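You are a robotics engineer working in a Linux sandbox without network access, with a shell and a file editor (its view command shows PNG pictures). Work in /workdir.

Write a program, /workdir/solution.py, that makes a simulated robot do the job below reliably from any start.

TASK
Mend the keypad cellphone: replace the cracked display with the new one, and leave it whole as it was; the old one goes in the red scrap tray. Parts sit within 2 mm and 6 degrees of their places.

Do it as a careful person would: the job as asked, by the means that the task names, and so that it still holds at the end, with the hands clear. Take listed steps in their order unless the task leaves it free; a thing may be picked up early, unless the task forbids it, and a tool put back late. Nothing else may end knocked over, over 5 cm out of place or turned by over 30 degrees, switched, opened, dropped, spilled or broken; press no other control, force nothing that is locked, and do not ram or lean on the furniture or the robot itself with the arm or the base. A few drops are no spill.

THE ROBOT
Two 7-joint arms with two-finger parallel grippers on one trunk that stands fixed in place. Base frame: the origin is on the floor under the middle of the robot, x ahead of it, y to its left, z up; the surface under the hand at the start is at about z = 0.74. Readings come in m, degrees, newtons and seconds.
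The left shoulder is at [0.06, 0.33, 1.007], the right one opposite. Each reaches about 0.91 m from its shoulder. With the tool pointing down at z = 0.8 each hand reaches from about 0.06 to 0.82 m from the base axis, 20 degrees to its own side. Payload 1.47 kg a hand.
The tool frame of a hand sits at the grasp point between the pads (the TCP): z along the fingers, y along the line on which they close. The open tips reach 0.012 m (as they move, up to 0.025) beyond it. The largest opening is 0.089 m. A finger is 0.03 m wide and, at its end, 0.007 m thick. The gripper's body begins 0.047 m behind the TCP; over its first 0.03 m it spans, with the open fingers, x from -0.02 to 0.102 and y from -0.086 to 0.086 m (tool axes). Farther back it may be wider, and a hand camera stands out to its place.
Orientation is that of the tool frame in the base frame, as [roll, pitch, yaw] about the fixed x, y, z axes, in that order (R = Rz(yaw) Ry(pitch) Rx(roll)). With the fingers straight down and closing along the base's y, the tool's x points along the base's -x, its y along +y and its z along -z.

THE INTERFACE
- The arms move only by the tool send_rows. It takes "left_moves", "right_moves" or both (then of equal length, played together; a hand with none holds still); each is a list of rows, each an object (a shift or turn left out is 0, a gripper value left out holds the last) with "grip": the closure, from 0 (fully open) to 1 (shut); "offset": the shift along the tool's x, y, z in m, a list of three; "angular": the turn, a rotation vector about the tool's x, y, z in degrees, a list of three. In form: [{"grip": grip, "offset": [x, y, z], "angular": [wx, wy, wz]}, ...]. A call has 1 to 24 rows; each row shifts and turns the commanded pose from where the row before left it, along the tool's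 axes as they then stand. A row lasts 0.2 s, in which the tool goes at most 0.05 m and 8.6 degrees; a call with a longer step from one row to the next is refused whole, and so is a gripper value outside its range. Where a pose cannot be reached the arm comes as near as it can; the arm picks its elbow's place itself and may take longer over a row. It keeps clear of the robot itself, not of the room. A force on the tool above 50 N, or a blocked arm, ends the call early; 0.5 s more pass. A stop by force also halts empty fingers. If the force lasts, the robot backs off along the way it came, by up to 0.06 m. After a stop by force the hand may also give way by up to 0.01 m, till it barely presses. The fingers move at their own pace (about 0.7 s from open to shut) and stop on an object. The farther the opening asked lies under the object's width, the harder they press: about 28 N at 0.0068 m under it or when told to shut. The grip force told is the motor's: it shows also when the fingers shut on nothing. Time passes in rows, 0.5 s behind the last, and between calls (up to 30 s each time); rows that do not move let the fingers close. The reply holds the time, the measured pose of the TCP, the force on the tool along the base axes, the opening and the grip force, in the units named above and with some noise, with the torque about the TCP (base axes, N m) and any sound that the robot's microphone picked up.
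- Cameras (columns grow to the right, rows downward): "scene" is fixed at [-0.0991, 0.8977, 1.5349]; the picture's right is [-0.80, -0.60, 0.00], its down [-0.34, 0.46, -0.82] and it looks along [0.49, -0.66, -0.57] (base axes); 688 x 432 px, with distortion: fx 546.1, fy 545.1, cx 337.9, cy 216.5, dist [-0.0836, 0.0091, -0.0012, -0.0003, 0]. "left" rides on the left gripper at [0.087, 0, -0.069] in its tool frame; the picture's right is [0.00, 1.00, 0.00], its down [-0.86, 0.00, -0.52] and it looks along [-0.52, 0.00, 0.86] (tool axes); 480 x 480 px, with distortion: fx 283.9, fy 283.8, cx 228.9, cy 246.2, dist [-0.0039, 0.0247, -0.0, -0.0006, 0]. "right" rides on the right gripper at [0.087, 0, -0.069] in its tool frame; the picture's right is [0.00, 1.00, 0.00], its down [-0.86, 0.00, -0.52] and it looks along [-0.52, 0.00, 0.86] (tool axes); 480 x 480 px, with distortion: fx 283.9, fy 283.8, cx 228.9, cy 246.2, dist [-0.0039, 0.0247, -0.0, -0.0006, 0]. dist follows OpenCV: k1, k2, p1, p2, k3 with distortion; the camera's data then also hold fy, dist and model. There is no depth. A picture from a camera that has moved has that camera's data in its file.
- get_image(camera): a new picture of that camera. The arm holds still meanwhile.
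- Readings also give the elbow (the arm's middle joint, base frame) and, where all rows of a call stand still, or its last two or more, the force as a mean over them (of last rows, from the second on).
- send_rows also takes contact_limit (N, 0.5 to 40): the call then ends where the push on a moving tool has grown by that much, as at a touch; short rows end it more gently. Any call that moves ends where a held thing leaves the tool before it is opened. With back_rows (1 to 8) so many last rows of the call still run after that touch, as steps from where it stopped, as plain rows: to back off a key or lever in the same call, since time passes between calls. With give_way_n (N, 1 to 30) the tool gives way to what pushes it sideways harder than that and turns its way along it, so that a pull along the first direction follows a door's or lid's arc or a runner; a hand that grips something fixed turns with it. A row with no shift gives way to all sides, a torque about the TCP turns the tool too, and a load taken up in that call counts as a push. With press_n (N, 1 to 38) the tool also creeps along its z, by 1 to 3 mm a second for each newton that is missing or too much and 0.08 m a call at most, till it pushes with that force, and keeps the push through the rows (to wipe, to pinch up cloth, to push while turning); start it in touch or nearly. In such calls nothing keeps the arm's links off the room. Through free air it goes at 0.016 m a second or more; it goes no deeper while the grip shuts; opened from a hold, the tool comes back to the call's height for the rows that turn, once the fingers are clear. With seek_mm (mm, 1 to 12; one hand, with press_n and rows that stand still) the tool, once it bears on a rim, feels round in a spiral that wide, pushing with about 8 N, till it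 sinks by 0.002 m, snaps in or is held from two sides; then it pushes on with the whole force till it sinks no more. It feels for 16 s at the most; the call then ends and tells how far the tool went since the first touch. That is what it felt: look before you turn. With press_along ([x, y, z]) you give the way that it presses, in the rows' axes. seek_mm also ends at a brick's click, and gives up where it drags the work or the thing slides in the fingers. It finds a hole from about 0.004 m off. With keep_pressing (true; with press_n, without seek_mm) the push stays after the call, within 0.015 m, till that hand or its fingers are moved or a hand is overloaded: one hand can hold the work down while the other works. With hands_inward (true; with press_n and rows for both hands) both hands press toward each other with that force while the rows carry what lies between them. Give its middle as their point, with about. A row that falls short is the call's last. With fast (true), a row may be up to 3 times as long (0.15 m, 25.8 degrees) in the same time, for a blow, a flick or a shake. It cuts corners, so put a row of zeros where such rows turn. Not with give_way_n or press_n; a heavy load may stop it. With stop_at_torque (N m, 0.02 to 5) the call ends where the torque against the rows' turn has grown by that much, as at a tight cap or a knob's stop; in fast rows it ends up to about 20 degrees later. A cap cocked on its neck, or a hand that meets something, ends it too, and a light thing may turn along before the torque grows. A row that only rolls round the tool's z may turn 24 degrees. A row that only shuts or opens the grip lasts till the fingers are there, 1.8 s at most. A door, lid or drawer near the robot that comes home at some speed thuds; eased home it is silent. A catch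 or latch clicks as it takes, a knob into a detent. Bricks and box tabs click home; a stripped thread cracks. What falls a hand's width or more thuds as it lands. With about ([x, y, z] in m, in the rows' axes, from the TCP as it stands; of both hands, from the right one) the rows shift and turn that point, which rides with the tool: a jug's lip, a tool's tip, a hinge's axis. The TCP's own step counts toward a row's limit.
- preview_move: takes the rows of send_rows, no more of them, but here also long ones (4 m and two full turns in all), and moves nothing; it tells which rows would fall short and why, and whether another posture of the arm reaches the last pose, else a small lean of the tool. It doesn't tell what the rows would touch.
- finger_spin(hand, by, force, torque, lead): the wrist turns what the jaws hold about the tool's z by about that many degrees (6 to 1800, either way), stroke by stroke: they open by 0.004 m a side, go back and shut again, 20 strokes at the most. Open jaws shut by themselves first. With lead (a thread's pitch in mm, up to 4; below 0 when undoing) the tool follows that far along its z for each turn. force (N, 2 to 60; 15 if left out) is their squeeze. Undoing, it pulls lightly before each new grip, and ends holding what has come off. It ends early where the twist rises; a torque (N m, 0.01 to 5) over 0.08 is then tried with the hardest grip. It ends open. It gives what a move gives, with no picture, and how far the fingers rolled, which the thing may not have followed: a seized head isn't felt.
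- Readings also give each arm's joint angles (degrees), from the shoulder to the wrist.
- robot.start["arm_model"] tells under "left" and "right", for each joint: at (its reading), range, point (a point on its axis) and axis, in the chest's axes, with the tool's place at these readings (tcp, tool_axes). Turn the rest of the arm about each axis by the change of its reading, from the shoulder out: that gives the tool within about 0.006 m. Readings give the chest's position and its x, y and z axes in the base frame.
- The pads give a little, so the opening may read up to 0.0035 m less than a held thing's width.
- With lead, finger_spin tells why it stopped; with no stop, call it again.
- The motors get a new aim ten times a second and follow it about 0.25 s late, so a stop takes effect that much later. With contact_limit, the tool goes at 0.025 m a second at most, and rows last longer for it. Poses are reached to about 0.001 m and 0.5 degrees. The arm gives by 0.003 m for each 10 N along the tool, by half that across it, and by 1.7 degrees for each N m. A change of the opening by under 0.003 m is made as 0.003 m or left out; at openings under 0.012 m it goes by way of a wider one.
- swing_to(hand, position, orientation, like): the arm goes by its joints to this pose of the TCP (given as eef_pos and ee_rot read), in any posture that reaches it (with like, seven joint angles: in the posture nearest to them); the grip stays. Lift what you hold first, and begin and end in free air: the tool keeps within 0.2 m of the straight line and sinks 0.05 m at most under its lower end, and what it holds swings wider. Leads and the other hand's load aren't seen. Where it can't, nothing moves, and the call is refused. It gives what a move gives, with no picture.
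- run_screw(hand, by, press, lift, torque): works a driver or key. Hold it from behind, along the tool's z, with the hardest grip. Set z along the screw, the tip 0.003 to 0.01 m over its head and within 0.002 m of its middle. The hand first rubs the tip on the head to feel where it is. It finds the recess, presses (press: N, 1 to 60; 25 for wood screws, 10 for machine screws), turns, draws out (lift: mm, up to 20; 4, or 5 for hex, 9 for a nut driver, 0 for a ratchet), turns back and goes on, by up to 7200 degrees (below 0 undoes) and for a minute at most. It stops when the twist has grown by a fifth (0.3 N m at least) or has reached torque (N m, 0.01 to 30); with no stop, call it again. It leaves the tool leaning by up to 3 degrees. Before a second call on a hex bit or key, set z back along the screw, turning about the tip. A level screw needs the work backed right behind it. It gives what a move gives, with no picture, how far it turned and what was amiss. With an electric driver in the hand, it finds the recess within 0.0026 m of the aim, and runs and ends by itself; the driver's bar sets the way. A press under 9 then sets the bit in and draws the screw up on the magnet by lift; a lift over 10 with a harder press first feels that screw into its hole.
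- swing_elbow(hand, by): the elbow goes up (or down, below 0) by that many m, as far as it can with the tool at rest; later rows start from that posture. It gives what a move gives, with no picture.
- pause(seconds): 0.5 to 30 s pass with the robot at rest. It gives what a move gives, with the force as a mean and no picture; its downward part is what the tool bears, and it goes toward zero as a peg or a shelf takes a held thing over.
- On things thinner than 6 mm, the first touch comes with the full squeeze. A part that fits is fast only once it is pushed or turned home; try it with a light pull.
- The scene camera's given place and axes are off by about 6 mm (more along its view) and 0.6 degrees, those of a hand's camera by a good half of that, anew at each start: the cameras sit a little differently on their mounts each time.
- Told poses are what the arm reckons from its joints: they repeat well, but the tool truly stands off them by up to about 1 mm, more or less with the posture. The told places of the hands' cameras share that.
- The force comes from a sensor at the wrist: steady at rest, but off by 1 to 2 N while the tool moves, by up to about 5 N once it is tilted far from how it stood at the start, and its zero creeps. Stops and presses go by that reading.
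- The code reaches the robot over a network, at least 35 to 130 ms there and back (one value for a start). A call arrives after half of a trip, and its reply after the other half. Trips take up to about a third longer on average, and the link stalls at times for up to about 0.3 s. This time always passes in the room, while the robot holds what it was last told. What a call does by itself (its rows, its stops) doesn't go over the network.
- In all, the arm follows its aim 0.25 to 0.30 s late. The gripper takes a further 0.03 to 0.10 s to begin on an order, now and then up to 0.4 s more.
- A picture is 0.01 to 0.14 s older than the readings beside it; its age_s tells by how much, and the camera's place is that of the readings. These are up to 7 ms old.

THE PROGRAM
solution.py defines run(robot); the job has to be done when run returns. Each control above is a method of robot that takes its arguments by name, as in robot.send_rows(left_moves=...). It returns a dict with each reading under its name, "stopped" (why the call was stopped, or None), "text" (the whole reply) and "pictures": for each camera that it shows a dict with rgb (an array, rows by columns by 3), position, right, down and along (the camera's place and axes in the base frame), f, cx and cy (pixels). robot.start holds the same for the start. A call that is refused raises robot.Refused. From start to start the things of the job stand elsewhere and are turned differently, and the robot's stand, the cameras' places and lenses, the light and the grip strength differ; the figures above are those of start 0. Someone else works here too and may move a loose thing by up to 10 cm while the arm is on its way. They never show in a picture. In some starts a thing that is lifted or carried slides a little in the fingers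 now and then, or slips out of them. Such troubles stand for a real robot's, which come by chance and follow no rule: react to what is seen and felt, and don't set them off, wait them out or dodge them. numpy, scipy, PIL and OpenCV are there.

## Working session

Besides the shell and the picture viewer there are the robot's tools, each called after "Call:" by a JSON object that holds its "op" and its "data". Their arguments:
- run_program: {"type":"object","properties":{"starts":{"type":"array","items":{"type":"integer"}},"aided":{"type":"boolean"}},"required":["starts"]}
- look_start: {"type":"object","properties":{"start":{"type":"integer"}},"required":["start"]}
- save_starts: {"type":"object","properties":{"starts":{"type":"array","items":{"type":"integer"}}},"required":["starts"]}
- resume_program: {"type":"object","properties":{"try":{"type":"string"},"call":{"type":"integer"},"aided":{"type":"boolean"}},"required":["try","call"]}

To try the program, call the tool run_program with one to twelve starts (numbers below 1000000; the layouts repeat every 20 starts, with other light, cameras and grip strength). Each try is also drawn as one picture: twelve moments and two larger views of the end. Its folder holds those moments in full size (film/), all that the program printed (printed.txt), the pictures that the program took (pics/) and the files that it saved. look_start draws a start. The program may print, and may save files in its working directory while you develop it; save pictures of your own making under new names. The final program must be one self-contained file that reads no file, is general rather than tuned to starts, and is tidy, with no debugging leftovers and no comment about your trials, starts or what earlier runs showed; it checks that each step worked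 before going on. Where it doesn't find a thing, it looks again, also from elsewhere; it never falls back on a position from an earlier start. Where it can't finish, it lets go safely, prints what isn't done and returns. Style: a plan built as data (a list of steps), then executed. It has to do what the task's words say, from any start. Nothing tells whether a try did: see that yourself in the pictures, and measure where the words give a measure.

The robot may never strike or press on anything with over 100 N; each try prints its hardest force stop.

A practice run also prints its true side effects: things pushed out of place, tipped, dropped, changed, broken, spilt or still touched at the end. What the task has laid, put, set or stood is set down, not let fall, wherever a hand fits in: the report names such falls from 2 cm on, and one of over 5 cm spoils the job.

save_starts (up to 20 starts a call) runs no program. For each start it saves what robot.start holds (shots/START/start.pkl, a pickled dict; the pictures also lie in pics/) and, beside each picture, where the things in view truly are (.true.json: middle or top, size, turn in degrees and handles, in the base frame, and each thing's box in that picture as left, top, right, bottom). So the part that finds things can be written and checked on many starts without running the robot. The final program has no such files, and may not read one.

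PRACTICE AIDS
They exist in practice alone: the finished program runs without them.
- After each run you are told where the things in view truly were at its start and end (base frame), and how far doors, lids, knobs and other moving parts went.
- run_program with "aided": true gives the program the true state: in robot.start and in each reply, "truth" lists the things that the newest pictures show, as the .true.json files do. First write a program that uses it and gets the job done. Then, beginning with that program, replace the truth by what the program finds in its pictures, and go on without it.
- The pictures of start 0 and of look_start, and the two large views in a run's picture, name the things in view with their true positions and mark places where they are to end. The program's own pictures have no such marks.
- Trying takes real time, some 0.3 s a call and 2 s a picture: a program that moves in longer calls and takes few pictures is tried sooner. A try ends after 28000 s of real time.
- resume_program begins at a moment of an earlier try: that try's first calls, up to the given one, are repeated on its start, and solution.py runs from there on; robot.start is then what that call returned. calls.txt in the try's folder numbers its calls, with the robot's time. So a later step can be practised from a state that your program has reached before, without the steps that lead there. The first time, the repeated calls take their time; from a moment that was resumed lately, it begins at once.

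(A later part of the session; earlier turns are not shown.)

```bash
cd /workdir && wc -l main.py && sed -n 1,420p main.py
```

```text
1267 main.py
"""Replace the cracked display of a keypad cellphone.

One hand does the work. Its camera is calibrated on the phone's keypad, and every part is found
by fitting a model of its edges to pictures. The place where each part sat in the phone is noted
before it is taken out, and the parts go back to those places. PLAN, at the end, lists the steps.
"""
from collections import deque
from contextlib import suppress
from dataclasses import dataclass, replace
from itertools import product
from typing import NamedTuple

import cv2
import numpy as np
from scipy.ndimage import gaussian_filter1d
from scipy.optimize import least_squares
from scipy.spatial.transform import Rotation

MM = 0.001
DEG = np.pi / 180
UP = np.array([0.0, 0.0, 1.0])


class Setback(Exception):
    """A step did not work this time."""


# ---------------------------------------------------------------- poses (4 x 4 matrices)

def turn(vector):
    return cv2.Rodrigues(np.asarray(vector, float))[0]


def turn_vector(rotation):
    return Rotation.from_matrix(rotation).as_rotvec()


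def frame(rotation, position=(0, 0, 0)):
    pose = np.eye(4)
    pose[:3, :3], pose[:3, 3] = rotation, position
    return pose


def level(x, y, z, yaw=0.0):
    return frame(turn(UP * yaw), [x, y, z])


def nudge(six):
    return frame(turn(six[3:]), six[:3])


def shifted(pose, by):
    return frame(pose[:3, :3], pose[:3, 3] + by)


def at_height(pose, z):
    return shifted(pose, UP * (z - pose[2, 3]))


def apply(pose, points):
    return points @ pose[:3, :3].T + pose[:3, 3]


def heading(pose):
    return np.arctan2(pose[1, 0], pose[0, 0])


def tilt(pose):
    return np.arccos(min(abs(pose[2, 2]), 1.0))


def levelled(pose):
    return level(*pose[:3, 3], heading(pose))


def upright(pose):
    return levelled(pose) if tilt(pose) < 3 * DEG else pose


def wrap(angle, period=2 * np.pi):
    return (angle + period / 2) % period - period / 2


def distance(a, b):
    """Between two poses, seen from above."""
    return np.linalg.norm(a[:2, 3] - b[:2, 3])


def agree(a, b, gap, angle):
    between = np.linalg.inv(a) @ b
    return abs(between[:3, 3]).max() < gap and np.linalg.norm(turn_vector(between[:3, :3])) < angle


# ---------------------------------------------------------------- the parts

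BRIGHT = np.array([1.0, 1.0, 1.0]) / 3
WARM = np.array([0.5, 0.5, 0.0])
BLUE = np.array([-1.0, 0.0, 1.0])
RED = np.array([1.0, -1.0, 0.0])
ANY = np.zeros(3)
EDGE = np.dtype([("at", float, 3), ("out", float, 3), ("colour", float, 3), ("outline", bool)])


def box(x, y, length, width, colour, outline=False, corner=1.5, gap=2.0, z=0.0):
    """Points on the edges of a rectangle on a part's top (mm); colour is inside minus outside."""
    points = []
    for nx, ny in ((1, 0), (-1, 0), (0, 1), (0, -1)):
        span = max((width if nx else length) / 2 - corner, 0.5)
        for t in np.linspace(-span, span, int(2 * span / gap) + 2):
            at = np.array([x + nx * length / 2 - ny * t, y + ny * width / 2 + nx * t, z]) * MM
            points.append((at, (nx, ny, 0), colour, outline))
    return np.array(points, EDGE)


@dataclass(eq=False)
class Part:
    """A part's frame lies in the middle of its top, with x toward the phone's keypad end."""
    name: str
    length: float
    width: float
    height: float
    features: list              # groups of edge points, each of which has to be seen
    look_from: float            # where along x the camera stands for a close look
    grip_x: float = 0.0         # where the fingertips take it
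    grip_depth: float = 0.0     # of the fingertips under the top
    pitch: float = 0.0          # of the hand that holds it
    period: float = 2 * np.pi   # the turn after which it looks the same
    shiny: bool = False         # its edges may also show the other way round
    echoes: tuple = ()          # shifts (x, y in mm) after which most of its edges match again

    def __post_init__(self):
        self.edges = np.concatenate(self.features)
        self.group = np.concatenate([np.full(len(f), i) for i, f in enumerate(self.features)])
        self.front, self.faces = self, [self]

    def with_back(self, features, period):
        """Add the same part face down; it is taken by one half, so that the other hand has room."""
        back = replace(self, features=features, period=period, grip_x=0.018, pitch=0.0)
        back.front = self
        self.faces.append(back)
        return self


KEYS = np.concatenate([box(5.59 + 9.2 * i, 12.4 * j, 7.87, 11.36, WARM, corner=2.2, gap=4)
                       for i in range(5) for j in (-1, 0, 1) if i or not j])
SHEATH = box(0, 0, 111.4, 46.7, BLUE, outline=True, corner=10, gap=4)
WINDOW = box(-26, 0, 35.5, 29.5, -BLUE, z=-5.5)
RIM = box(0, 0, 46.1, 39.1, BRIGHT, outline=True, corner=2.5)
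TAB = box(18.35, 0, 3.0, 19.75, -BLUE, corner=1.0, gap=1.5)
BEZEL = box(0, 0, 40.1, 33.1, BRIGHT, outline=True)
GLASS = box(-0.85, 0, 34.5, 28.5, -BRIGHT)

# A display lies between low ribs. With the hand pitched, a corner of each finger dips between them.
DISPLAY = dict(length=0.040, width=0.033, height=0.0036, look_from=0.01, grip_x=-0.007,
               grip_depth=0.0032, pitch=14 * DEG)
OLD = Part("cracked display", features=[TAB, BEZEL], **DISPLAY).with_back([BEZEL], np.pi)
NEW = Part("new display", features=[TAB, np.concatenate([BEZEL, GLASS])],
           **DISPLAY).with_back([BEZEL], np.pi)
COVER = Part("cover", 0.112, 0.047, 0.007, [KEYS, SHEATH], look_from=0.055, grip_depth=0.0055,
             echoes=((9.2, 0), (0, 12.4))).with_back([WINDOW, SHEATH], 2 * np.pi)
RETAINER = Part("retainer", 0.046, 0.039, 0.0042, [RIM, box(0, 0, 37, 30, ANY)], look_from=0.025,
                grip_depth=0.0034, period=np.pi, shiny=True, echoes=((4.5, 0), (0, 4.5))
                ).with_back([RIM, box(0, 0, 37, 30, ANY, z=-3.6)], np.pi)
TRAY = Part("scrap tray", 0.095, 0.120, 0.0228, [box(0, 0, 95, 120, RED, True, corner=9, gap=4)],
            look_from=0.0, pitch=OLD.pitch, period=np.pi)

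# The phone in its holder as blocks: length, width and height (mm), round the cover's middle.
HOLDER = ((180, 71, 8), (178, 30, 31), (114, 48, 33))
TABLE_ABOUT = 0.74
# Heights over the table.
PAD, TRAY_FLOOR, SHELL, COVER_TOP, CARRY = 0.013, 0.004, 0.033, 0.040, 0.046
DISPLAY_X = -0.026              # the display's middle in the cover's frame


# ---------------------------------------------------------------- seeing

# How far a guessed pose may be off: x, y, z and the turns about them.
LYING = (5 * MM, 5 * MM, 0.15 * MM, 0, 0, 5 * DEG)
STANDING = (5 * MM, 5 * MM, 2 * MM, 0, 0, 5 * DEG)
ANYHOW = (5 * MM, 5 * MM, 5 * MM, 8 * DEG, 8 * DEG, 5 * DEG)
HELD = (2 * MM, 1 * MM, 0.1 * MM, 0.1 * DEG, 0.2 * DEG, 1 * DEG)
SLID = (5 * MM, 1 * MM, 4 * MM, 0.5 * DEG, 8 * DEG, 1 * DEG)
MATCH = 0.62                    # the share of a part's edges that a picture has to show
SURE = 0.88                     # with this share there is no need to look further
DOUBT = 0.12                    # by so much an unusual pose has to match better than the usual one


class View:
    """A picture and its camera; mount is the correction to the camera's told place."""

    def __init__(self, picture, mount=np.zeros(6)):
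        self.rgb = np.asarray(picture["rgb"], np.float32)
        axes = np.column_stack([picture[k] for k in ("right", "down", "along")])
        self.told = frame(Rotation.from_matrix(axes).as_matrix(), picture["position"])
        self.focal = np.array([picture["f"], picture.get("fy", picture["f"])])
        self.centre = np.array([picture["cx"], picture["cy"]])
        self.distortion = np.asarray(picture.get("dist", np.zeros(5)), float)
        self.remount(mount)

    def remount(self, mount):
        self.pose = self.told @ nudge(mount)
        self.inverse = np.linalg.inv(self.pose)

    def project(self, points):
        q = apply(self.inverse, points)
        x, y = (np.clip(q[..., i] / np.maximum(q[..., 2], MM), -1.5, 1.5) for i in (0, 1))
        k1, k2, p1, p2, k3 = self.distortion
        r2 = x * x + y * y
        k = 1 + r2 * (k1 + r2 * (k2 + r2 * k3))
        return self.centre + self.focal * np.stack(
            [x * k + 2 * p1 * x * y + p2 * (r2 + 2 * x * x),
             y * k + p1 * (r2 + 2 * y * y) + 2 * p2 * x * y], -1)

    def cast(self, points, z):
        """Where the camera's rays through these points meet a level plane."""
        rays = points - self.pose[:3, 3]
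        return self.pose[:2, 3] + rays[:, :2] * (z - self.pose[2, 3]) / rays[:, 2:]

    def shows(self, pixels):
        return ((pixels > 2) & (pixels < np.array(self.rgb.shape[1::-1]) - 3)).all(-1)

    def sample(self, pixels):
        p = pixels.astype(np.float32)
        return cv2.remap(self.rgb, p[..., 0], p[..., 1], cv2.INTER_CUBIC,
                         borderMode=cv2.BORDER_REPLICATE)

    def rectify(self, plane, half_x, half_y, step=MM):
        """The picture laid on a plane (columns along its x, rows along its y), and what it covers."""
        x, y = np.meshgrid(*(np.arange(-round(h / step), round(h / step) + 1) * step
                             for h in (half_x, half_y)))
        pixels = self.project(apply(plane, np.stack([x, y, 0 * x], -1)))
        return self.sample(pixels), self.shows(pixels)


class Sighting:
    """The edges that a view shows within some pixels' reach of a part's, at a supposed pose."""

    def __init__(self, view, part, pose, reach):
        self.view, self.edges = view, part.edges
        at, out = apply(pose, self.edges["at"]), self.edges["out"] @ pose[:3, :3].T
        pixel = view.project(at)
        along = view.project(at + 1e-4 * np.cross(pose[:3, 2], out)) - pixel
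        along /= np.linalg.norm(along, axis=1, keepdims=True) + 1e-12
        across = along[:, ::-1] * [1, -1]
        across *= np.sign(np.sum(across * (view.project(at + 1e-4 * out) - pixel), 1))[:, None]

        steps = np.arange(-reach - 1.5, reach + 1.51, 0.25)
        line = pixel[:, None] + steps[None, :, None] * across[:, None]
        colour = sum(view.sample(line + k * along[:, None]) for k in (-1.2, 0, 1.2)) / 3
        slope = -4 * gaussian_filter1d(colour, 2.0, axis=1, order=1)
        signed = np.einsum("isc,ic->is", slope, self.edges["colour"])
        response = np.linalg.norm(slope, axis=2) / np.sqrt(3) if part.shiny else signed
        left, middle, right, steps = response[:, :-2], response[:, 1:-1], response[:, 2:], steps[1:-1]
        peak = (middle >= left) & (middle > right) & (abs(steps) <= reach)
        merit = peak * np.sqrt(np.maximum(middle, 0)) * np.exp(-0.5 * (steps / reach) ** 2)
        best = np.arange(len(at)), merit.argmax(1)
        a, b, c = left[best], middle[best], right[best]
        shift = steps[best[1]] + 0.125 * np.clip((a - c) / np.minimum(a - 2 * b + c, -1e-6), -1, 1)

        # Where the camera sees a part's side, the outline in the picture is not that of its top.
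        to_camera = view.pose[:3, 3] - at
        facing = np.sum(out * to_camera, 1) / np.linalg.norm(to_camera, axis=1)
        self.expected = ~(self.edges["outline"] & (facing > 0.05))
        self.strength = b * (merit[best] > 0) * view.shows(pixel) * self.expected
        self.weight = np.clip(self.strength / 8, 0, 1)
        self.worth = (self.strength > 2.5) * np.where(signed[:, 1:-1][best] < 0, 0.5, 1.0)
        self.found, self.across = pixel + shift[:, None] * across, across

    def misfit(self, pose):
        pixel = self.view.project(apply(pose, self.edges["at"]))
        return np.sum((pixel - self.found) * self.across, 1)


def fit(views, part, guess, spread, reaches=(5, 3, 2, 1.2)):
    """A part's pose that fits the views, and the share of its edges that match there."""
    free = np.flatnonzero(spread)
    prior = 1 / np.asarray(spread, float)[free] ** 2
    change = np.zeros(6)
    for reach in reaches:
        sightings = [Sighting(v, part, guess @ nudge(change), reach) for v in views]
        trust = np.concatenate([s.weight for s in sightings]) ** 2
        for _ in range(3):
            error, *beside = (np.concatenate([s.misfit(guess @ nudge(six)) for s in sightings])
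                              for six in [change, *(change + 1e-5 * np.eye(6)[free])])
            slope = (np.array(beside) - error) / 1e-5
            weighted = slope * trust / (1 + (3 * error / reach) ** 2)
            change[free] -= np.linalg.solve(weighted @ slope.T + np.diag(prior),
                                            weighted @ error + prior * change[free])
    pose = guess @ nudge(change)
    matched = np.array([(abs(s.misfit(pose)) < 0.8) * s.worth for s in sightings])
    expected = np.array([s.expected for s in sightings])
    shares = [matched[:, part.group == g].sum() / max(expected[:, part.group == g].sum(), 1)
              for g in range(len(part.features))]
    return pose, np.prod(shares) ** (1 / len(shares))


def rough_matches(view, part, centre, radius, rotations, count=3):
    """Poses round a point, at its height, where the picture has edges like the part's."""
    margin = int(np.hypot(part.length, part.width) * 0.7 / MM)
    size = 2 * int(radius / MM) + 1
    half = (size // 2 + margin) * MM
    image, valid = view.rectify(level(*centre), half, half)
    image = cv2.GaussianBlur(image, (0, 0), 0.7)
    slopes = [cv2.Sobel(image, cv2.CV_32F, *d, scale=1 / 8) * valid[..., None] for d in ((1, 0), (0, 1))]
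    edges, group = part.edges[::2], part.group[::2]
    colours, kinds = np.unique(edges["colour"], axis=0, return_inverse=True)
    fields = []
    for colour in colours:
        gx, gy = (s @ np.float32(colour if colour.any() else BRIGHT) for s in slopes)
        norm = np.hypot(gx, gy) + 1e-6
        fields.append((gx / norm, gy / norm, np.minimum(norm / 4, 1), colour.any()))
    weights = np.float32(1 / np.bincount(group)[group] / len(part.features))

    best, best_turn = np.zeros((size, size), np.float32), np.zeros((size, size), int)
    for number, rotation in enumerate(rotations):
        at, ahead = (view.cast(apply(frame(rotation, centre), points), centre[2]) - centre[:2]
                     for points in (edges["at"], edges["at"] + MM * np.cross(UP, edges["out"])))
        corners = np.clip(np.round(at / MM).astype(int) + margin, 0, 2 * margin)
        responses, score = {}, np.zeros_like(best)
        for out, along, (x, y), kind, weight in zip(edges["out"], ahead - at, corners, kinds.ravel(), weights):
            key = (kind, *out)
            if key not in responses:
                gx, gy, strength, signed = fields[kind]
                along = np.float32(along / np.linalg.norm(along))
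                cosine = gy * along[0] - gx * along[1]
                responses[key] = strength * np.clip(5 * (cosine if signed else abs(cosine)) - 4, 0, 1)
            score += weight * responses[key][y:y + size, x:x + size]
        best_turn[score > best] = number
        best = np.maximum(best, score)

    poses = []
    for _ in range(count):
        _, score, _, (x, y) = cv2.minMaxLoc(best)
        if score > 0.25:
            offset = np.array([x - size // 2, y - size // 2, 0]) * MM
            poses.append(frame(rotations[best_turn[y, x]], centre + offset))
        cv2.circle(best, (x, y), 6, 0, -1)
    return poses


def looks_cracked(view, pose):
    """Whether much of a display's glass shows fine, sharp detail."""
    image, _ = view.rectify(pose @ level(-0.00085, 0, 0), 0.014, 0.011, 0.5 * MM)
    grey = np.log(np.maximum(image.mean(2), 0) + 30)
    detail = cv2.GaussianBlur(grey, (0, 0), 1.2) - cv2.GaussianBlur(grey, (0, 0), 3.0)
    return np.mean(abs(detail) > 0.025) > 0.33


def looks_blank(view, pose):
    """Whether a display shows its plain back."""
    image, _ = view.rectify(pose, 0.017, 0.0135)
    return np.std(np.log(np.maximum(image, 0) + 20)) < 0.07


def looks_steel(view, pose):
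    """Whether the retainer's rim is grey all round."""
    rim = np.concatenate([box(0, 0, 41.5 + k, 34.5 + k, ANY, corner=3)["at"] for k in (-2, 0, 2)])
    colour = np.log(np.maximum(view.sample(view.project(apply(pose, rim))[None])[0], 0) + 20)
    tint = colour - colour.mean(1, keepdims=True)
    usual = np.median(tint, 0)
    return (np.ptp(usual) < 0.35 and np.percentile(np.ptp(tint - usual, axis=1), 90) < 0.13
            and np.ptp(np.percentile(colour.mean(1), [15, 85])) < 1.05)


def looks_right(views, part, pose):
    """Tell apart things whose edges are alike."""
    if part in (OLD, NEW):
        return (np.mean([looks_cracked(view, pose) for view in views]) > 0.5) == (part is OLD)
    test = {OLD: looks_blank, NEW: looks_blank, RETAINER: looks_steel}.get(part.front)
    return test is None or any(test(view, pose) for view in views)


def fit_lying(views, part, guess, floors):
    """Fit a part as lying level on the nearest of these heights or, if clearly better, anyhow."""
    top = min((floor + part.height for floor in floors), key=lambda z: abs(z - guess[2, 3]))
    pose, share = fit(views, part, at_height(levelled(guess), top), STANDING if part is TRAY else LYING)
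    if share < 1 - DOUBT and part is not TRAY:
        other, other_share = fit(views, part, guess, ANYHOW)
        if other_share - DOUBT > share:
            return other, other_share - DOUBT
    return pose, share


class Find(NamedTuple):
    face: Part
    pose: np.ndarray
    share: float
    views: list


def fit_near(views, part, guess, floors):
    return Find(part, *fit_lying(views, part, guess, floors), views)


def improved(find, floors):
    """A fit moved on for as long as it matches better an echo's shift or, leaning, a nudge away."""
    steps = [(x * MM, y * MM, 0, 0, 0, 0) for x, y in find.face.echoes]
    if len(find.views) > 1:
        steps += list(np.diag([2 * MM, 2 * MM, 3 * MM, 8 * DEG, 8 * DEG, 6 * DEG]))
    for _ in range(2 if len(find.views) == 1 else 4):
        guesses = [find.pose @ nudge(sign * np.array(step)) for step in steps for sign in (1, -1)]
        best = max([find] + [fit_near(find.views, find.face, guess, floors) for guess in guesses],
                   key=lambda f: f.share)
        if best is find:
            break
        find = best
    return find


def leaning(view, part, near, radius, floor, yaws):
    """Guesses for a part that stands with an edge or a corner on the floor and leans on something."""
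    for (x, y), angle in product(((1, 0), (0, 1), (0.7, 0.7), (0.7, -0.7)), np.array([16, 32, 56]) * DEG):
        rise = (x * part.width + abs(y) * part.length) / 2 * np.sin(angle) + part.height * np.cos(angle)
        if rise < COVER_TOP:
            rotations = [turn(UP * yaw) @ turn([x * a, y * a, 0]) for yaw in yaws for a in (angle, -angle)]
            yield from rough_matches(view, part, np.array([*near[:2, 3], floor + rise]), radius, rotations)


def search(views, part, near, radius, floors, turned=np.pi):
    """The finds, the best first, of a part round a pose, turned from it so far at most.
```

```bash
cd /workdir && sed -n 420,860p main.py
```

```text
    """The finds, the best first, of a part round a pose, turned from it so far at most.

    Several views also tell how a part leans, so then it is looked for leaning, too.
    """
    step = 0.003 / max(part.length, part.width)
    steps = int(np.ceil(min(turned, part.period / 2) / step))
    yaws = heading(near) + step * np.arange(-steps, steps + 1)
    guesses = [guess for floor in floors for guess in rough_matches(
        views[0], part, np.array([*near[:2, 3], floor + part.height]), radius, [turn(UP * y) for y in yaws])]
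    fits = [fit_near(views, part, guess, floors) for guess in guesses]
    worth_improving = MATCH - DOUBT
    if len(views) > 1 and not any(f.share > SURE and looks_right(views, part, f.pose) for f in fits):
        guesses = [guess for view in views[:2] for guess in leaning(view, part, near, radius, floors[0], yaws)]
        fits += [fit_near(views, part, guess, floors) for guess in [near, *guesses]]
        worth_improving = MATCH / 2
    fits = [improved(f, floors) for f in sorted(fits, key=lambda f: -f.share)[:4] if f.share > worth_improving]
    finds = []
    for find in sorted(fits, key=lambda f: -f.share):
        if (find.share >= MATCH and all(distance(find.pose, f.pose) > 0.015 for f in finds)
                and looks_right(views, part, find.pose)):
            off = heading(find.pose) - heading(near)
            finds.append(find._replace(pose=find.pose @ level(0, 0, 0, wrap(off, part.period) - off)))
    return finds


def calibrate(sightings, cover):
    """The camera's mount and the cover's pose, at its given height, that fit all sightings of it."""
    top = cover[2, 3]

    def misfit(u):
        for sighting in sightings:
            sighting.view.remount(u[:6])
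        return np.concatenate([u[:3] / 0.003, u[3:6] / 0.006] + [
            s.misfit(level(u[6], u[7], top, u[8])) * s.weight for s in sightings])

    first = [0] * 6 + [*cover[:2, 3], heading(cover)]
    solved = least_squares(misfit, first, x_scale=MM, loss="soft_l1", f_scale=0.5)
    if np.median(abs(solved.fun)) > 0.5:
        raise Setback("the pictures of the phone don't agree")
    return solved.x[:6], level(solved.x[6], solved.x[7], top, solved.x[8])


class TableMap:
    """Which cells round a level pose on the table are bare in a view."""
    CELL, REACH = 2 * MM, 0.3

    def __init__(self, view, plane):
        self.view, self.plane = view, plane
        image, valid = view.rectify(plane, self.REACH, self.REACH, self.CELL)
        image = np.log(np.maximum(cv2.GaussianBlur(image, (0, 0), 0.8), 0) + 20)
        rough = np.hypot(*(cv2.Sobel(image, cv2.CV_32F, *d, scale=1 / 8) for d in ((1, 0), (0, 1)))).max(2)
        smooth = valid & (rough < 0.035)
        near = np.hypot(*(np.indices(smooth.shape) * self.CELL - self.REACH)) < 0.13
        off = image - np.median(image[smooth & near], 0)
        like_table = smooth & (abs(off.mean(2)) < 0.5) & (np.ptp(off, axis=2) < 0.1)
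        _, patches = cv2.connectedComponents(like_table.astype(np.uint8), connectivity=4)
        table = patches == np.bincount(patches[like_table & near], minlength=1).argmax()
        self.bare = cv2.medianBlur((table & like_table).astype(np.uint8), 3)

    def leave_out(self, part, pose):
        """Count the cells that a part and its shadow hide as bare."""
        outline = apply(pose, box(0, 0, part.length / MM + 14, part.width / MM + 14, ANY)["at"])
        hidden = np.concatenate([outline[:, :2], self.view.cast(outline, self.plane[2, 3])])
        cells = ((hidden - self.plane[:2, 3]) @ self.plane[:2, :2] + self.REACH) / self.CELL
        cv2.fillConvexPoly(self.bare, cv2.convexHull(np.round(cells).astype(np.int32)), 1)

    def spots(self, length, width):
        """The points with a bare rectangle of this size about them."""
        window = np.ones([2 * int(side / 2 / self.CELL) + 1 for side in (width, length)], np.uint8)
        y, x = np.argwhere(cv2.erode(self.bare, window, borderValue=0)).T * self.CELL - self.REACH
        return apply(self.plane, np.column_stack([x, y, 0 * x]))


# ---------------------------------------------------------------- the arm

FULL_OPENING = 0.0888
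FINGER_HALF_WIDTH = 0.015
PLAY = 0.009                    # by so much the fingers open wider than a part
FINGERS_DOWN = frame(np.diag([1.0, -1.0, -1.0]))
WRIST_BEHIND_TCP = 0.28
WRIST_NEAR, WRIST_FAR = 0.19, 0.70      # from the shoulder, seen from above


def finger_length(opening):
    """How far the fingertips reach beyond the TCP."""
    return np.interp(opening, [0, 0.0181, 0.0329, 0.0389, 0.0466, 0.0581, 0.0707, 0.0888],
                     [0.0248, 0.0254, 0.0248, 0.0243, 0.0234, 0.0214, 0.0186, 0.0124])


def grip_on(part):
    """The tool's pose in the frame of a part that it holds."""
    tips = level(part.grip_x, 0, -part.grip_depth)
    if part.pitch:
        tips = tips @ frame(turn([0, -part.pitch, 0])) @ level(FINGER_HALF_WIDTH, 0, 0)
    return tips @ level(0, 0, finger_length(part.width)) @ FINGERS_DOWN


def hand_outline(opening):
    """Points on the undersides of the fingers and of the camera's bracket, in the tool's frame."""
    profile = np.array([(0, 0), (7.3, 0), (10.5, 18), (13.2, 29), (16, 40), (25, 58)]) * MM
    fingers = [(x, side * (opening / 2 + out), finger_length(opening) - back) for out, back in profile
               for x in np.linspace(-1, 1, 7) * FINGER_HALF_WIDTH for side in (1, -1)]
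    return np.array(fingers + [(x, y, -0.047) for x in (0.06, 0.08, 0.102) for y in (-0.025, 0, 0.025)])


class Arm:
    """One arm: pose is where the tool is, aim where it was last told to be."""

    def __init__(self, robot, hand):
        self.robot, self.hand = robot, hand
        self.side = 1 if hand == "left" else -1
        self.shoulder = level(0.06, 0.33 * self.side, 1.007)
        self.mount = np.zeros(6)
        self.clicked = False
        model = robot.start["arm_model"][hand]
        self.roll_sense = np.sign(np.dot(model["axis"][-1], model["tool_axes"][2]))
        self.roll_limit = model["range"][-1][1] * DEG
        self.note(robot.start)
        self.aim = self.pose
        self.camera = np.linalg.inv(self.pose) @ View(robot.start["pictures"][hand]).told

    def note(self, reply):
        rotation = Rotation.from_euler("xyz", reply[self.hand + "_ee_rot"], degrees=True)
        self.pose = frame(rotation.as_matrix(), reply[self.hand + "_eef_pos"])
        self.force = np.array(reply[self.hand + "_contact_force"], float)
        self.opening = reply[self.hand + "_grip_width"]
        self.roll = self.roll_sense * reply[self.hand + "_joint angles"][-1] * DEG
        self.stopped = reply.get("stopped")
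        self.lost_hold = "left the tool" in reply.get("text", "")
        self.clicked |= "heard: snap" in reply.get("text", "")

    def send(self, rows, **options):
        self.note(self.robot.send_rows(**{self.hand + "_moves": rows}, **options))

    def jaws(self, opening):
        opening = min(opening, FULL_OPENING)
        if abs(opening - self.opening) > MM:
            self.send([{"grip": float(1 - opening / FULL_OPENING)}])

    def look(self):
        view = View(self.robot.get_image(camera=self.hand)["pictures"][self.hand], self.mount)
        self.pose = view.told @ np.linalg.inv(self.camera)
        return view

    def move(self, goal, step=0.03, rest=0, **options):
        """Go straight to a pose, then rest for some rows; False where the robot stopped early."""
        start = self.aim
        shift, spin = goal[:3, 3] - start[:3, 3], turn_vector(start[:3, :3].T @ goal[:3, :3])
        long_way = spin - 2 * np.pi * spin / max(np.linalg.norm(spin), 1e-9)
        if abs(spin[2]) > 45 * DEG and abs(self.roll + spin[2]) > self.roll_limit > abs(self.roll + long_way[2]):
            spin = long_way
        n = int(np.ceil(max(1, np.linalg.norm(shift) / step, np.linalg.norm(spin) / (7 * DEG))))
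        rows = [{"offset": (shift @ start[:3, :3] @ turn(spin * i / n) / n).tolist(),
                 "angular": (spin / n / DEG).tolist()} for i in range(n)]
        rows += [{"offset": [0, 0, 0]}] * rest
        for i in range(0, len(rows), 24):
            self.send(rows[i:i + 24], **options)
            if self.stopped:
                self.aim = self.pose
                if "contact_limit" in options and not self.lost_hold:
                    done = (self.pose[:3, 3] - start[:3, 3]) @ shift / (shift @ shift)
                    self.aim = shifted(start, done * shift)
                return False
        self.aim = goal
        return True

    def settle(self, goal, tolerance=0.4 * MM):
        """Work off what the joints' friction leaves of a move."""
        for _ in range(6):
            shift = goal[:3, 3] - self.pose[:3, 3]
            spin = turn_vector(self.pose[:3, :3].T @ goal[:3, :3])
            if max(abs(shift).max(), 0.03 * abs(spin).max()) < tolerance:
                return
            if not self.move(frame(self.aim[:3, :3] @ turn(0.6 * spin), self.aim[:3, 3] + 0.6 * shift)):
                return
            self.aim = goal

    def feel(self, goal, step=MM, limit=2.0):
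        """Sink toward a pose till something is touched (True)."""
        if self.aim[2, 3] - goal[2, 3] < 0.1 * MM:
            return False
        return not self.move(goal, step, contact_limit=limit) and not self.lost_hold

    def feel_down(self, z):
        return self.feel(at_height(self.aim, z))

    def press(self, limit):
        """Push straight down, harder and harder till a catch clicks or the limit is met; ease off."""
        start, idle = self.aim, self.force.copy()
        # Under load the hand tends away from its shoulder, so the aim leads toward it.
        inward = (self.shoulder[:2, 3] - start[:2, 3]) / distance(self.shoulder, start)
        while not self.clicked and self.force[2] - idle[2] < limit and self.aim[2, 3] > start[2, 3] - 0.03:
            across = 0.0002 * self.force[:2] + 0.0007 * inward
            if not self.move(shifted(self.aim, [*across, -2 * MM]), MM):
                break
        self.move(frame(start[:3, :3], self.pose[:3, 3]), 3 * MM)

    def step_aside(self):
        """Draw back and go out of the other arm's way; whether that worked."""
        aside = level(0.25, 0.55 * self.side, self.aim[2, 3], heading(self.aim)) @ FINGERS_DOWN
        if distance(self.pose, aside) > 0.03:
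            if tilt(self.aim) > 45 * DEG:
                self.escape(self.aim @ level(0, 0, -0.06))
            self.move(aside)
        return distance(self.pose, aside) <= 0.03

    def escape(self, goal):
        """A slow move out of a tight place, which goes on after a stop."""
        if not self.move(goal, 0.01):
            self.move(goal, 0.01)

    def reaches(self, points):
        """Which points the upright hand reaches with ease."""
        out = np.linalg.norm(points[:, :2] - self.shoulder[:2, 3], axis=1)
        return (out > WRIST_NEAR + 0.08) & (out < WRIST_FAR - 0.02)

    def leaned_to_reach(self, tool):
        """The tool's pose, leaned about its fingertips where the wrist would be too near or too far."""
        outward = np.append(tool[:2, 3] - self.shoulder[:2, 3], 0) / distance(tool, self.shoulder)
        tips = level(*(tool @ level(0, 0, finger_length(0)))[:3, 3])
        for angle in sorted(np.arange(-35, 36, 5) * DEG, key=abs):
            leaned = tips @ frame(turn(angle * np.cross(outward, UP))) @ np.linalg.inv(tips) @ tool
            if WRIST_NEAR < distance(leaned @ level(0, 0, -WRIST_BEHIND_TCP), self.shoulder) < WRIST_FAR:
                return leaned
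        return tool


# ---------------------------------------------------------------- the job

WORKING_HAND, HELPING_HAND = "left", "right"
# Where the camera stands round a fallen part, along the phone and across it: one set after the other.
STATIONS = (((0.015, 0), (0.01, -0.06), (0.07, -0.01)),
            ((0.03, -0.04), (0.01, 0.04), (0.06, 0.02)),
            ((0.015, -0.07), (0.06, -0.04), (0.02, -0.015)))


class Grip(NamedTuple):
    tool: np.ndarray            # the tool's pose
    span: float                 # the part's size between the fingers

    def way_up(self):
        """The steepest direction in which the fingers pass by the part."""
        up = UP - self.tool[2, 1] * self.tool[:3, 1]
        return up / np.linalg.norm(up)


def usual_grip(part, pose):
    return Grip(upright(pose) @ grip_on(part), part.width)


class Job:
    def __init__(self, robot):
        self.robot = robot
        self.arm, self.other = Arm(robot, WORKING_HAND), Arm(robot, HELPING_HAND)
        self.table = TABLE_ABOUT
        self.phone = None       # the cover's pose on the whole phone
        self.far_side = 1       # the sign of the phone's y that points away from the robot
        self.untouched = set()  # the parts that still sit as they did
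        self.fallen = set()     # the parts that may lie anyhow
        self.failed = []        # the grips that have failed since the last good one
        self.stations = deque(STATIONS)
        self.where = {}         # part: its pose when last seen
        self.seat = {}          # part: its pose in the whole phone
        self.held = None        # the part in the hand
        self.span = None        # its size between the fingers
        self.grasp = None       # its pose in the tool's frame
        self.origin = None      # the tool's pose where it was picked up

    # ---- moving

    def go(self, goal, step=0.03, rest=0):
        """A move through free air."""
        arm = self.arm
        arrived = arm.move(goal, step, rest)
        if arm.lost_hold and not self.held:
            arrived = arm.move(goal, step, rest)
        self.check_hold()
        if not arrived or not agree(arm.pose, goal, 6 * MM, 4 * DEG):
            arm.aim = arm.pose
            raise Setback(f"the hand didn't get where it should ({arm.stopped})")

    def check_hold(self):
        part = self.held
        if part and (self.arm.lost_hold or self.arm.opening < self.span - 4 * MM):
            self.let_go(tidily=False)
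            raise Setback(f"the {part.name} slipped out of the fingers")

    def let_go(self, tidily):
        """Note where the held part is left."""
        face, self.held = self.held, None
        pose = self.arm.pose @ self.grasp
        self.where[face.front] = levelled(pose)
        self.fallen.discard(face.front)
        if not tidily or face is not face.front:
            self.fallen.add(face.front)

    def travel(self, goal):
        """Up, across and down: a part is carried low, an empty hand passes over what stands about."""
        start = self.arm.aim
        if self.held:
            clear = self.carry_height()
        else:
            clear = self.table + (0.15 if distance(start, goal) > 0.1 else 0.075)
        height = max(clear, start[2, 3], goal[2, 3])
        stops = [start, goal]
        if self.held is COVER and distance(start, goal) > 0.03:
            # The cover goes end first: should it fall by the holder, both its sides stay free.
            stops[1:1] = [level(*stop[:3, 3], self.crosswise()) @ FINGERS_DOWN for stop in stops]
        for stop in (at_height(stop, height) for stop in stops):
            if not agree(stop, self.arm.aim, MM, 5 * DEG) and not agree(stop, goal, MM, 5 * DEG):
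                self.go(stop, 0.02 if self.held else 0.03)
        self.go(goal, 0.02 if self.held else 0.03, rest=2)

    def crosswise(self):
        """The heading across the phone, away from the robot."""
        return heading(self.phone) + self.far_side * np.pi / 2

    def underhang(self, tool):
        """How far the held part would reach down below the tool in this pose."""
        part = self.held
        underside = box(0, 0, part.length / MM, part.width / MM, ANY, z=-part.height / MM)["at"]
        return tool[2, 3] - apply(tool @ self.grasp, underside)[:, 2].min()

    def carry_height(self):
        return self.table + CARRY + self.underhang(self.arm.aim)

    def camera_over(self, pose, x, pitch, z):
        """The tool's pose at height z whose camera is over a point on the x axis of this pose."""
        spot = levelled(pose) @ level(x, 0, 0)
        tool = at_height(spot @ frame(turn([0, -pitch, 0])) @ FINGERS_DOWN, z)
        offset = (tool[:3, :3] @ self.arm.camera[:3, 3]) * [1, 1, 0]
        return self.arm.leaned_to_reach(shifted(tool, -offset))

    # ---- finding

    def floors(self, part):
        heights = {TRAY: (0,), OLD: (0, TRAY_FLOOR, PAD, SHELL)}.get(part.front, (0, PAD, SHELL))
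        return [self.table + h for h in heights]

    def over_phone(self, pose):
        x, y, _ = apply(np.linalg.inv(self.phone), pose[:3, 3])
        return abs(x) < COVER.length / 2 and abs(y) < COVER.width / 2

    def search(self, views, faces, near, radius, turned=np.pi):
        finds = []
        for face in faces:
            if all(find.share <= SURE for find in finds):
                finds += filter(self.plausible, search(views, face, near, radius, self.floors(face), turned))
        return sorted(finds, key=lambda f: -f.share)

    def plausible(self, find):
        """No part lies inside the table or the phone, and a display in the tray isn't the new one."""
        if find.face.front is NEW and TRAY in self.where and self.in_tray(find.pose):
            return False
        return find.pose[2, 3] > self.table + (SHELL if self.over_phone(find.pose) else 0)

    def close_look(self, part, guess):
        """Find a part that lies face up at the guess or near it."""
        for _ in range(3):
            z = self.carry_height() if self.held else max(guess[2, 3] + 0.055, self.table + 0.08)
            self.travel(self.camera_over(guess, part.look_from, part.pitch, z))
            if not self.held:
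                self.arm.jaws(part.width + PLAY)
            views = [self.arm.look()]
            finds = (self.search(views, [part], guess, 0.015, 10 * DEG)
                     or self.search(views, [part], guess, 0.11))
            if not finds:
                break
            if agree(levelled(guess), levelled(finds[0].pose), 0.012, 12 * DEG):
                return finds[0]
            guess = finds[0].pose
        return None

    def look_round(self, part, guess):
        """Find a part that lies anyhow near the guess, in views from three places."""
        for _ in range(2):
            views = []
            for x, y in self.stations[0]:
                station = level(*guess[:3, 3], heading(self.phone)) @ level(x, y * self.far_side, 0)
                self.travel(self.camera_over(station, 0, 14 * DEG, self.table + 0.07 + 0.6 * part.length))
                self.arm.jaws(FULL_OPENING)
                views.append(self.arm.look())
            finds = self.search(views, part.faces, guess, 0.07)
            if not finds:
                self.stations.rotate(-1)
                return None
            if distance(guess, finds[0].pose) < 0.025:
                break
            guess = finds[0].pose
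        return finds[0]

    def survey(self, part, near):
        """Look for a part from higher up, from several sides; yields each pose that seems to be it."""
        for x, y, yaw in ((0.09, 0, 0), (0.2, 0, 0), (0.09, -0.1, -25), (0.09, 0.08, 25), (-0.04, 0, 0),
                          (0.2, -0.12, 20), (-0.04, -0.12, -20)):
            centre = level(*near[:3, 3], heading(self.phone)) @ level(x - 0.09, y * self.far_side, 0)
            self.travel(self.camera_over(centre @ level(0, 0, 0, yaw * DEG), 0.09, 0, self.table + 0.2))
            self.arm.jaws(FULL_OPENING)
            finds = self.search([self.arm.look()], part.faces, level(*centre[:3, 3], heading(near)), 0.2)
            yield from (find.pose for find in finds[:3])

    def locate(self, part):
        """Find a part where it was last seen or, with an empty hand, anywhere about."""
        look = self.look_round if part in self.fallen else self.close_look
        known = self.where.get(part)
        find = None if known is None else look(part, known)
        if not find and not self.held:
            guesses = self.survey(part, self.phone if known is None else known)
            find = next(filter(None, (look(part, guess) for guess in guesses)), None)
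        if not find:
            if part is not TRAY:
                self.fallen.add(part)
            raise Setback(f"the {part.name} isn't to be seen")
        self.where[part] = find.pose
        return find

    def overview(self, x):
        """A picture of the table on the robot's side of the phone, from over this x of the phone."""
        self.arm.jaws(FULL_OPENING)
        station = self.phone @ level(x, -0.07 * self.far_side, 0)
        self.travel(self.camera_over(station, 0, 0, self.table + 0.27))
        return self.arm.look()

    def parking_spot(self, part, yaw):
        """A pose for the part on bare table near the phone, on the robot's side of it."""
        plane = level(*self.phone[:2, 3], self.table, yaw)
        wish = apply(self.phone, np.array([0.05 if part is COVER else -0.04, -0.1 * self.far_side, 0]))
        for x, room in ((0.14, 0.035), (0.22, 0.028), (0.1, 0.02)):
            table = TableMap(self.overview(x), plane)
            table.leave_out(part, self.where[part])
            spots = table.spots(part.length + room, part.width + 2 * room)
            spots = spots[(apply(np.linalg.inv(self.phone), spots)[:, 1] * self.far_side <= 0)
                          & self.arm.reaches(spots)]
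            if len(spots):
                x, y, _ = spots[np.linalg.norm(spots - wish, axis=1).argmin()]
                return level(x, y, self.table + part.height, yaw)
        raise Setback(f"there is no room for the {part.name}")

    def ground(self, points, but):
        """The heights under points of the table, the holder, the tray and the parts but this one."""
        def inside(pose, length, width):
```

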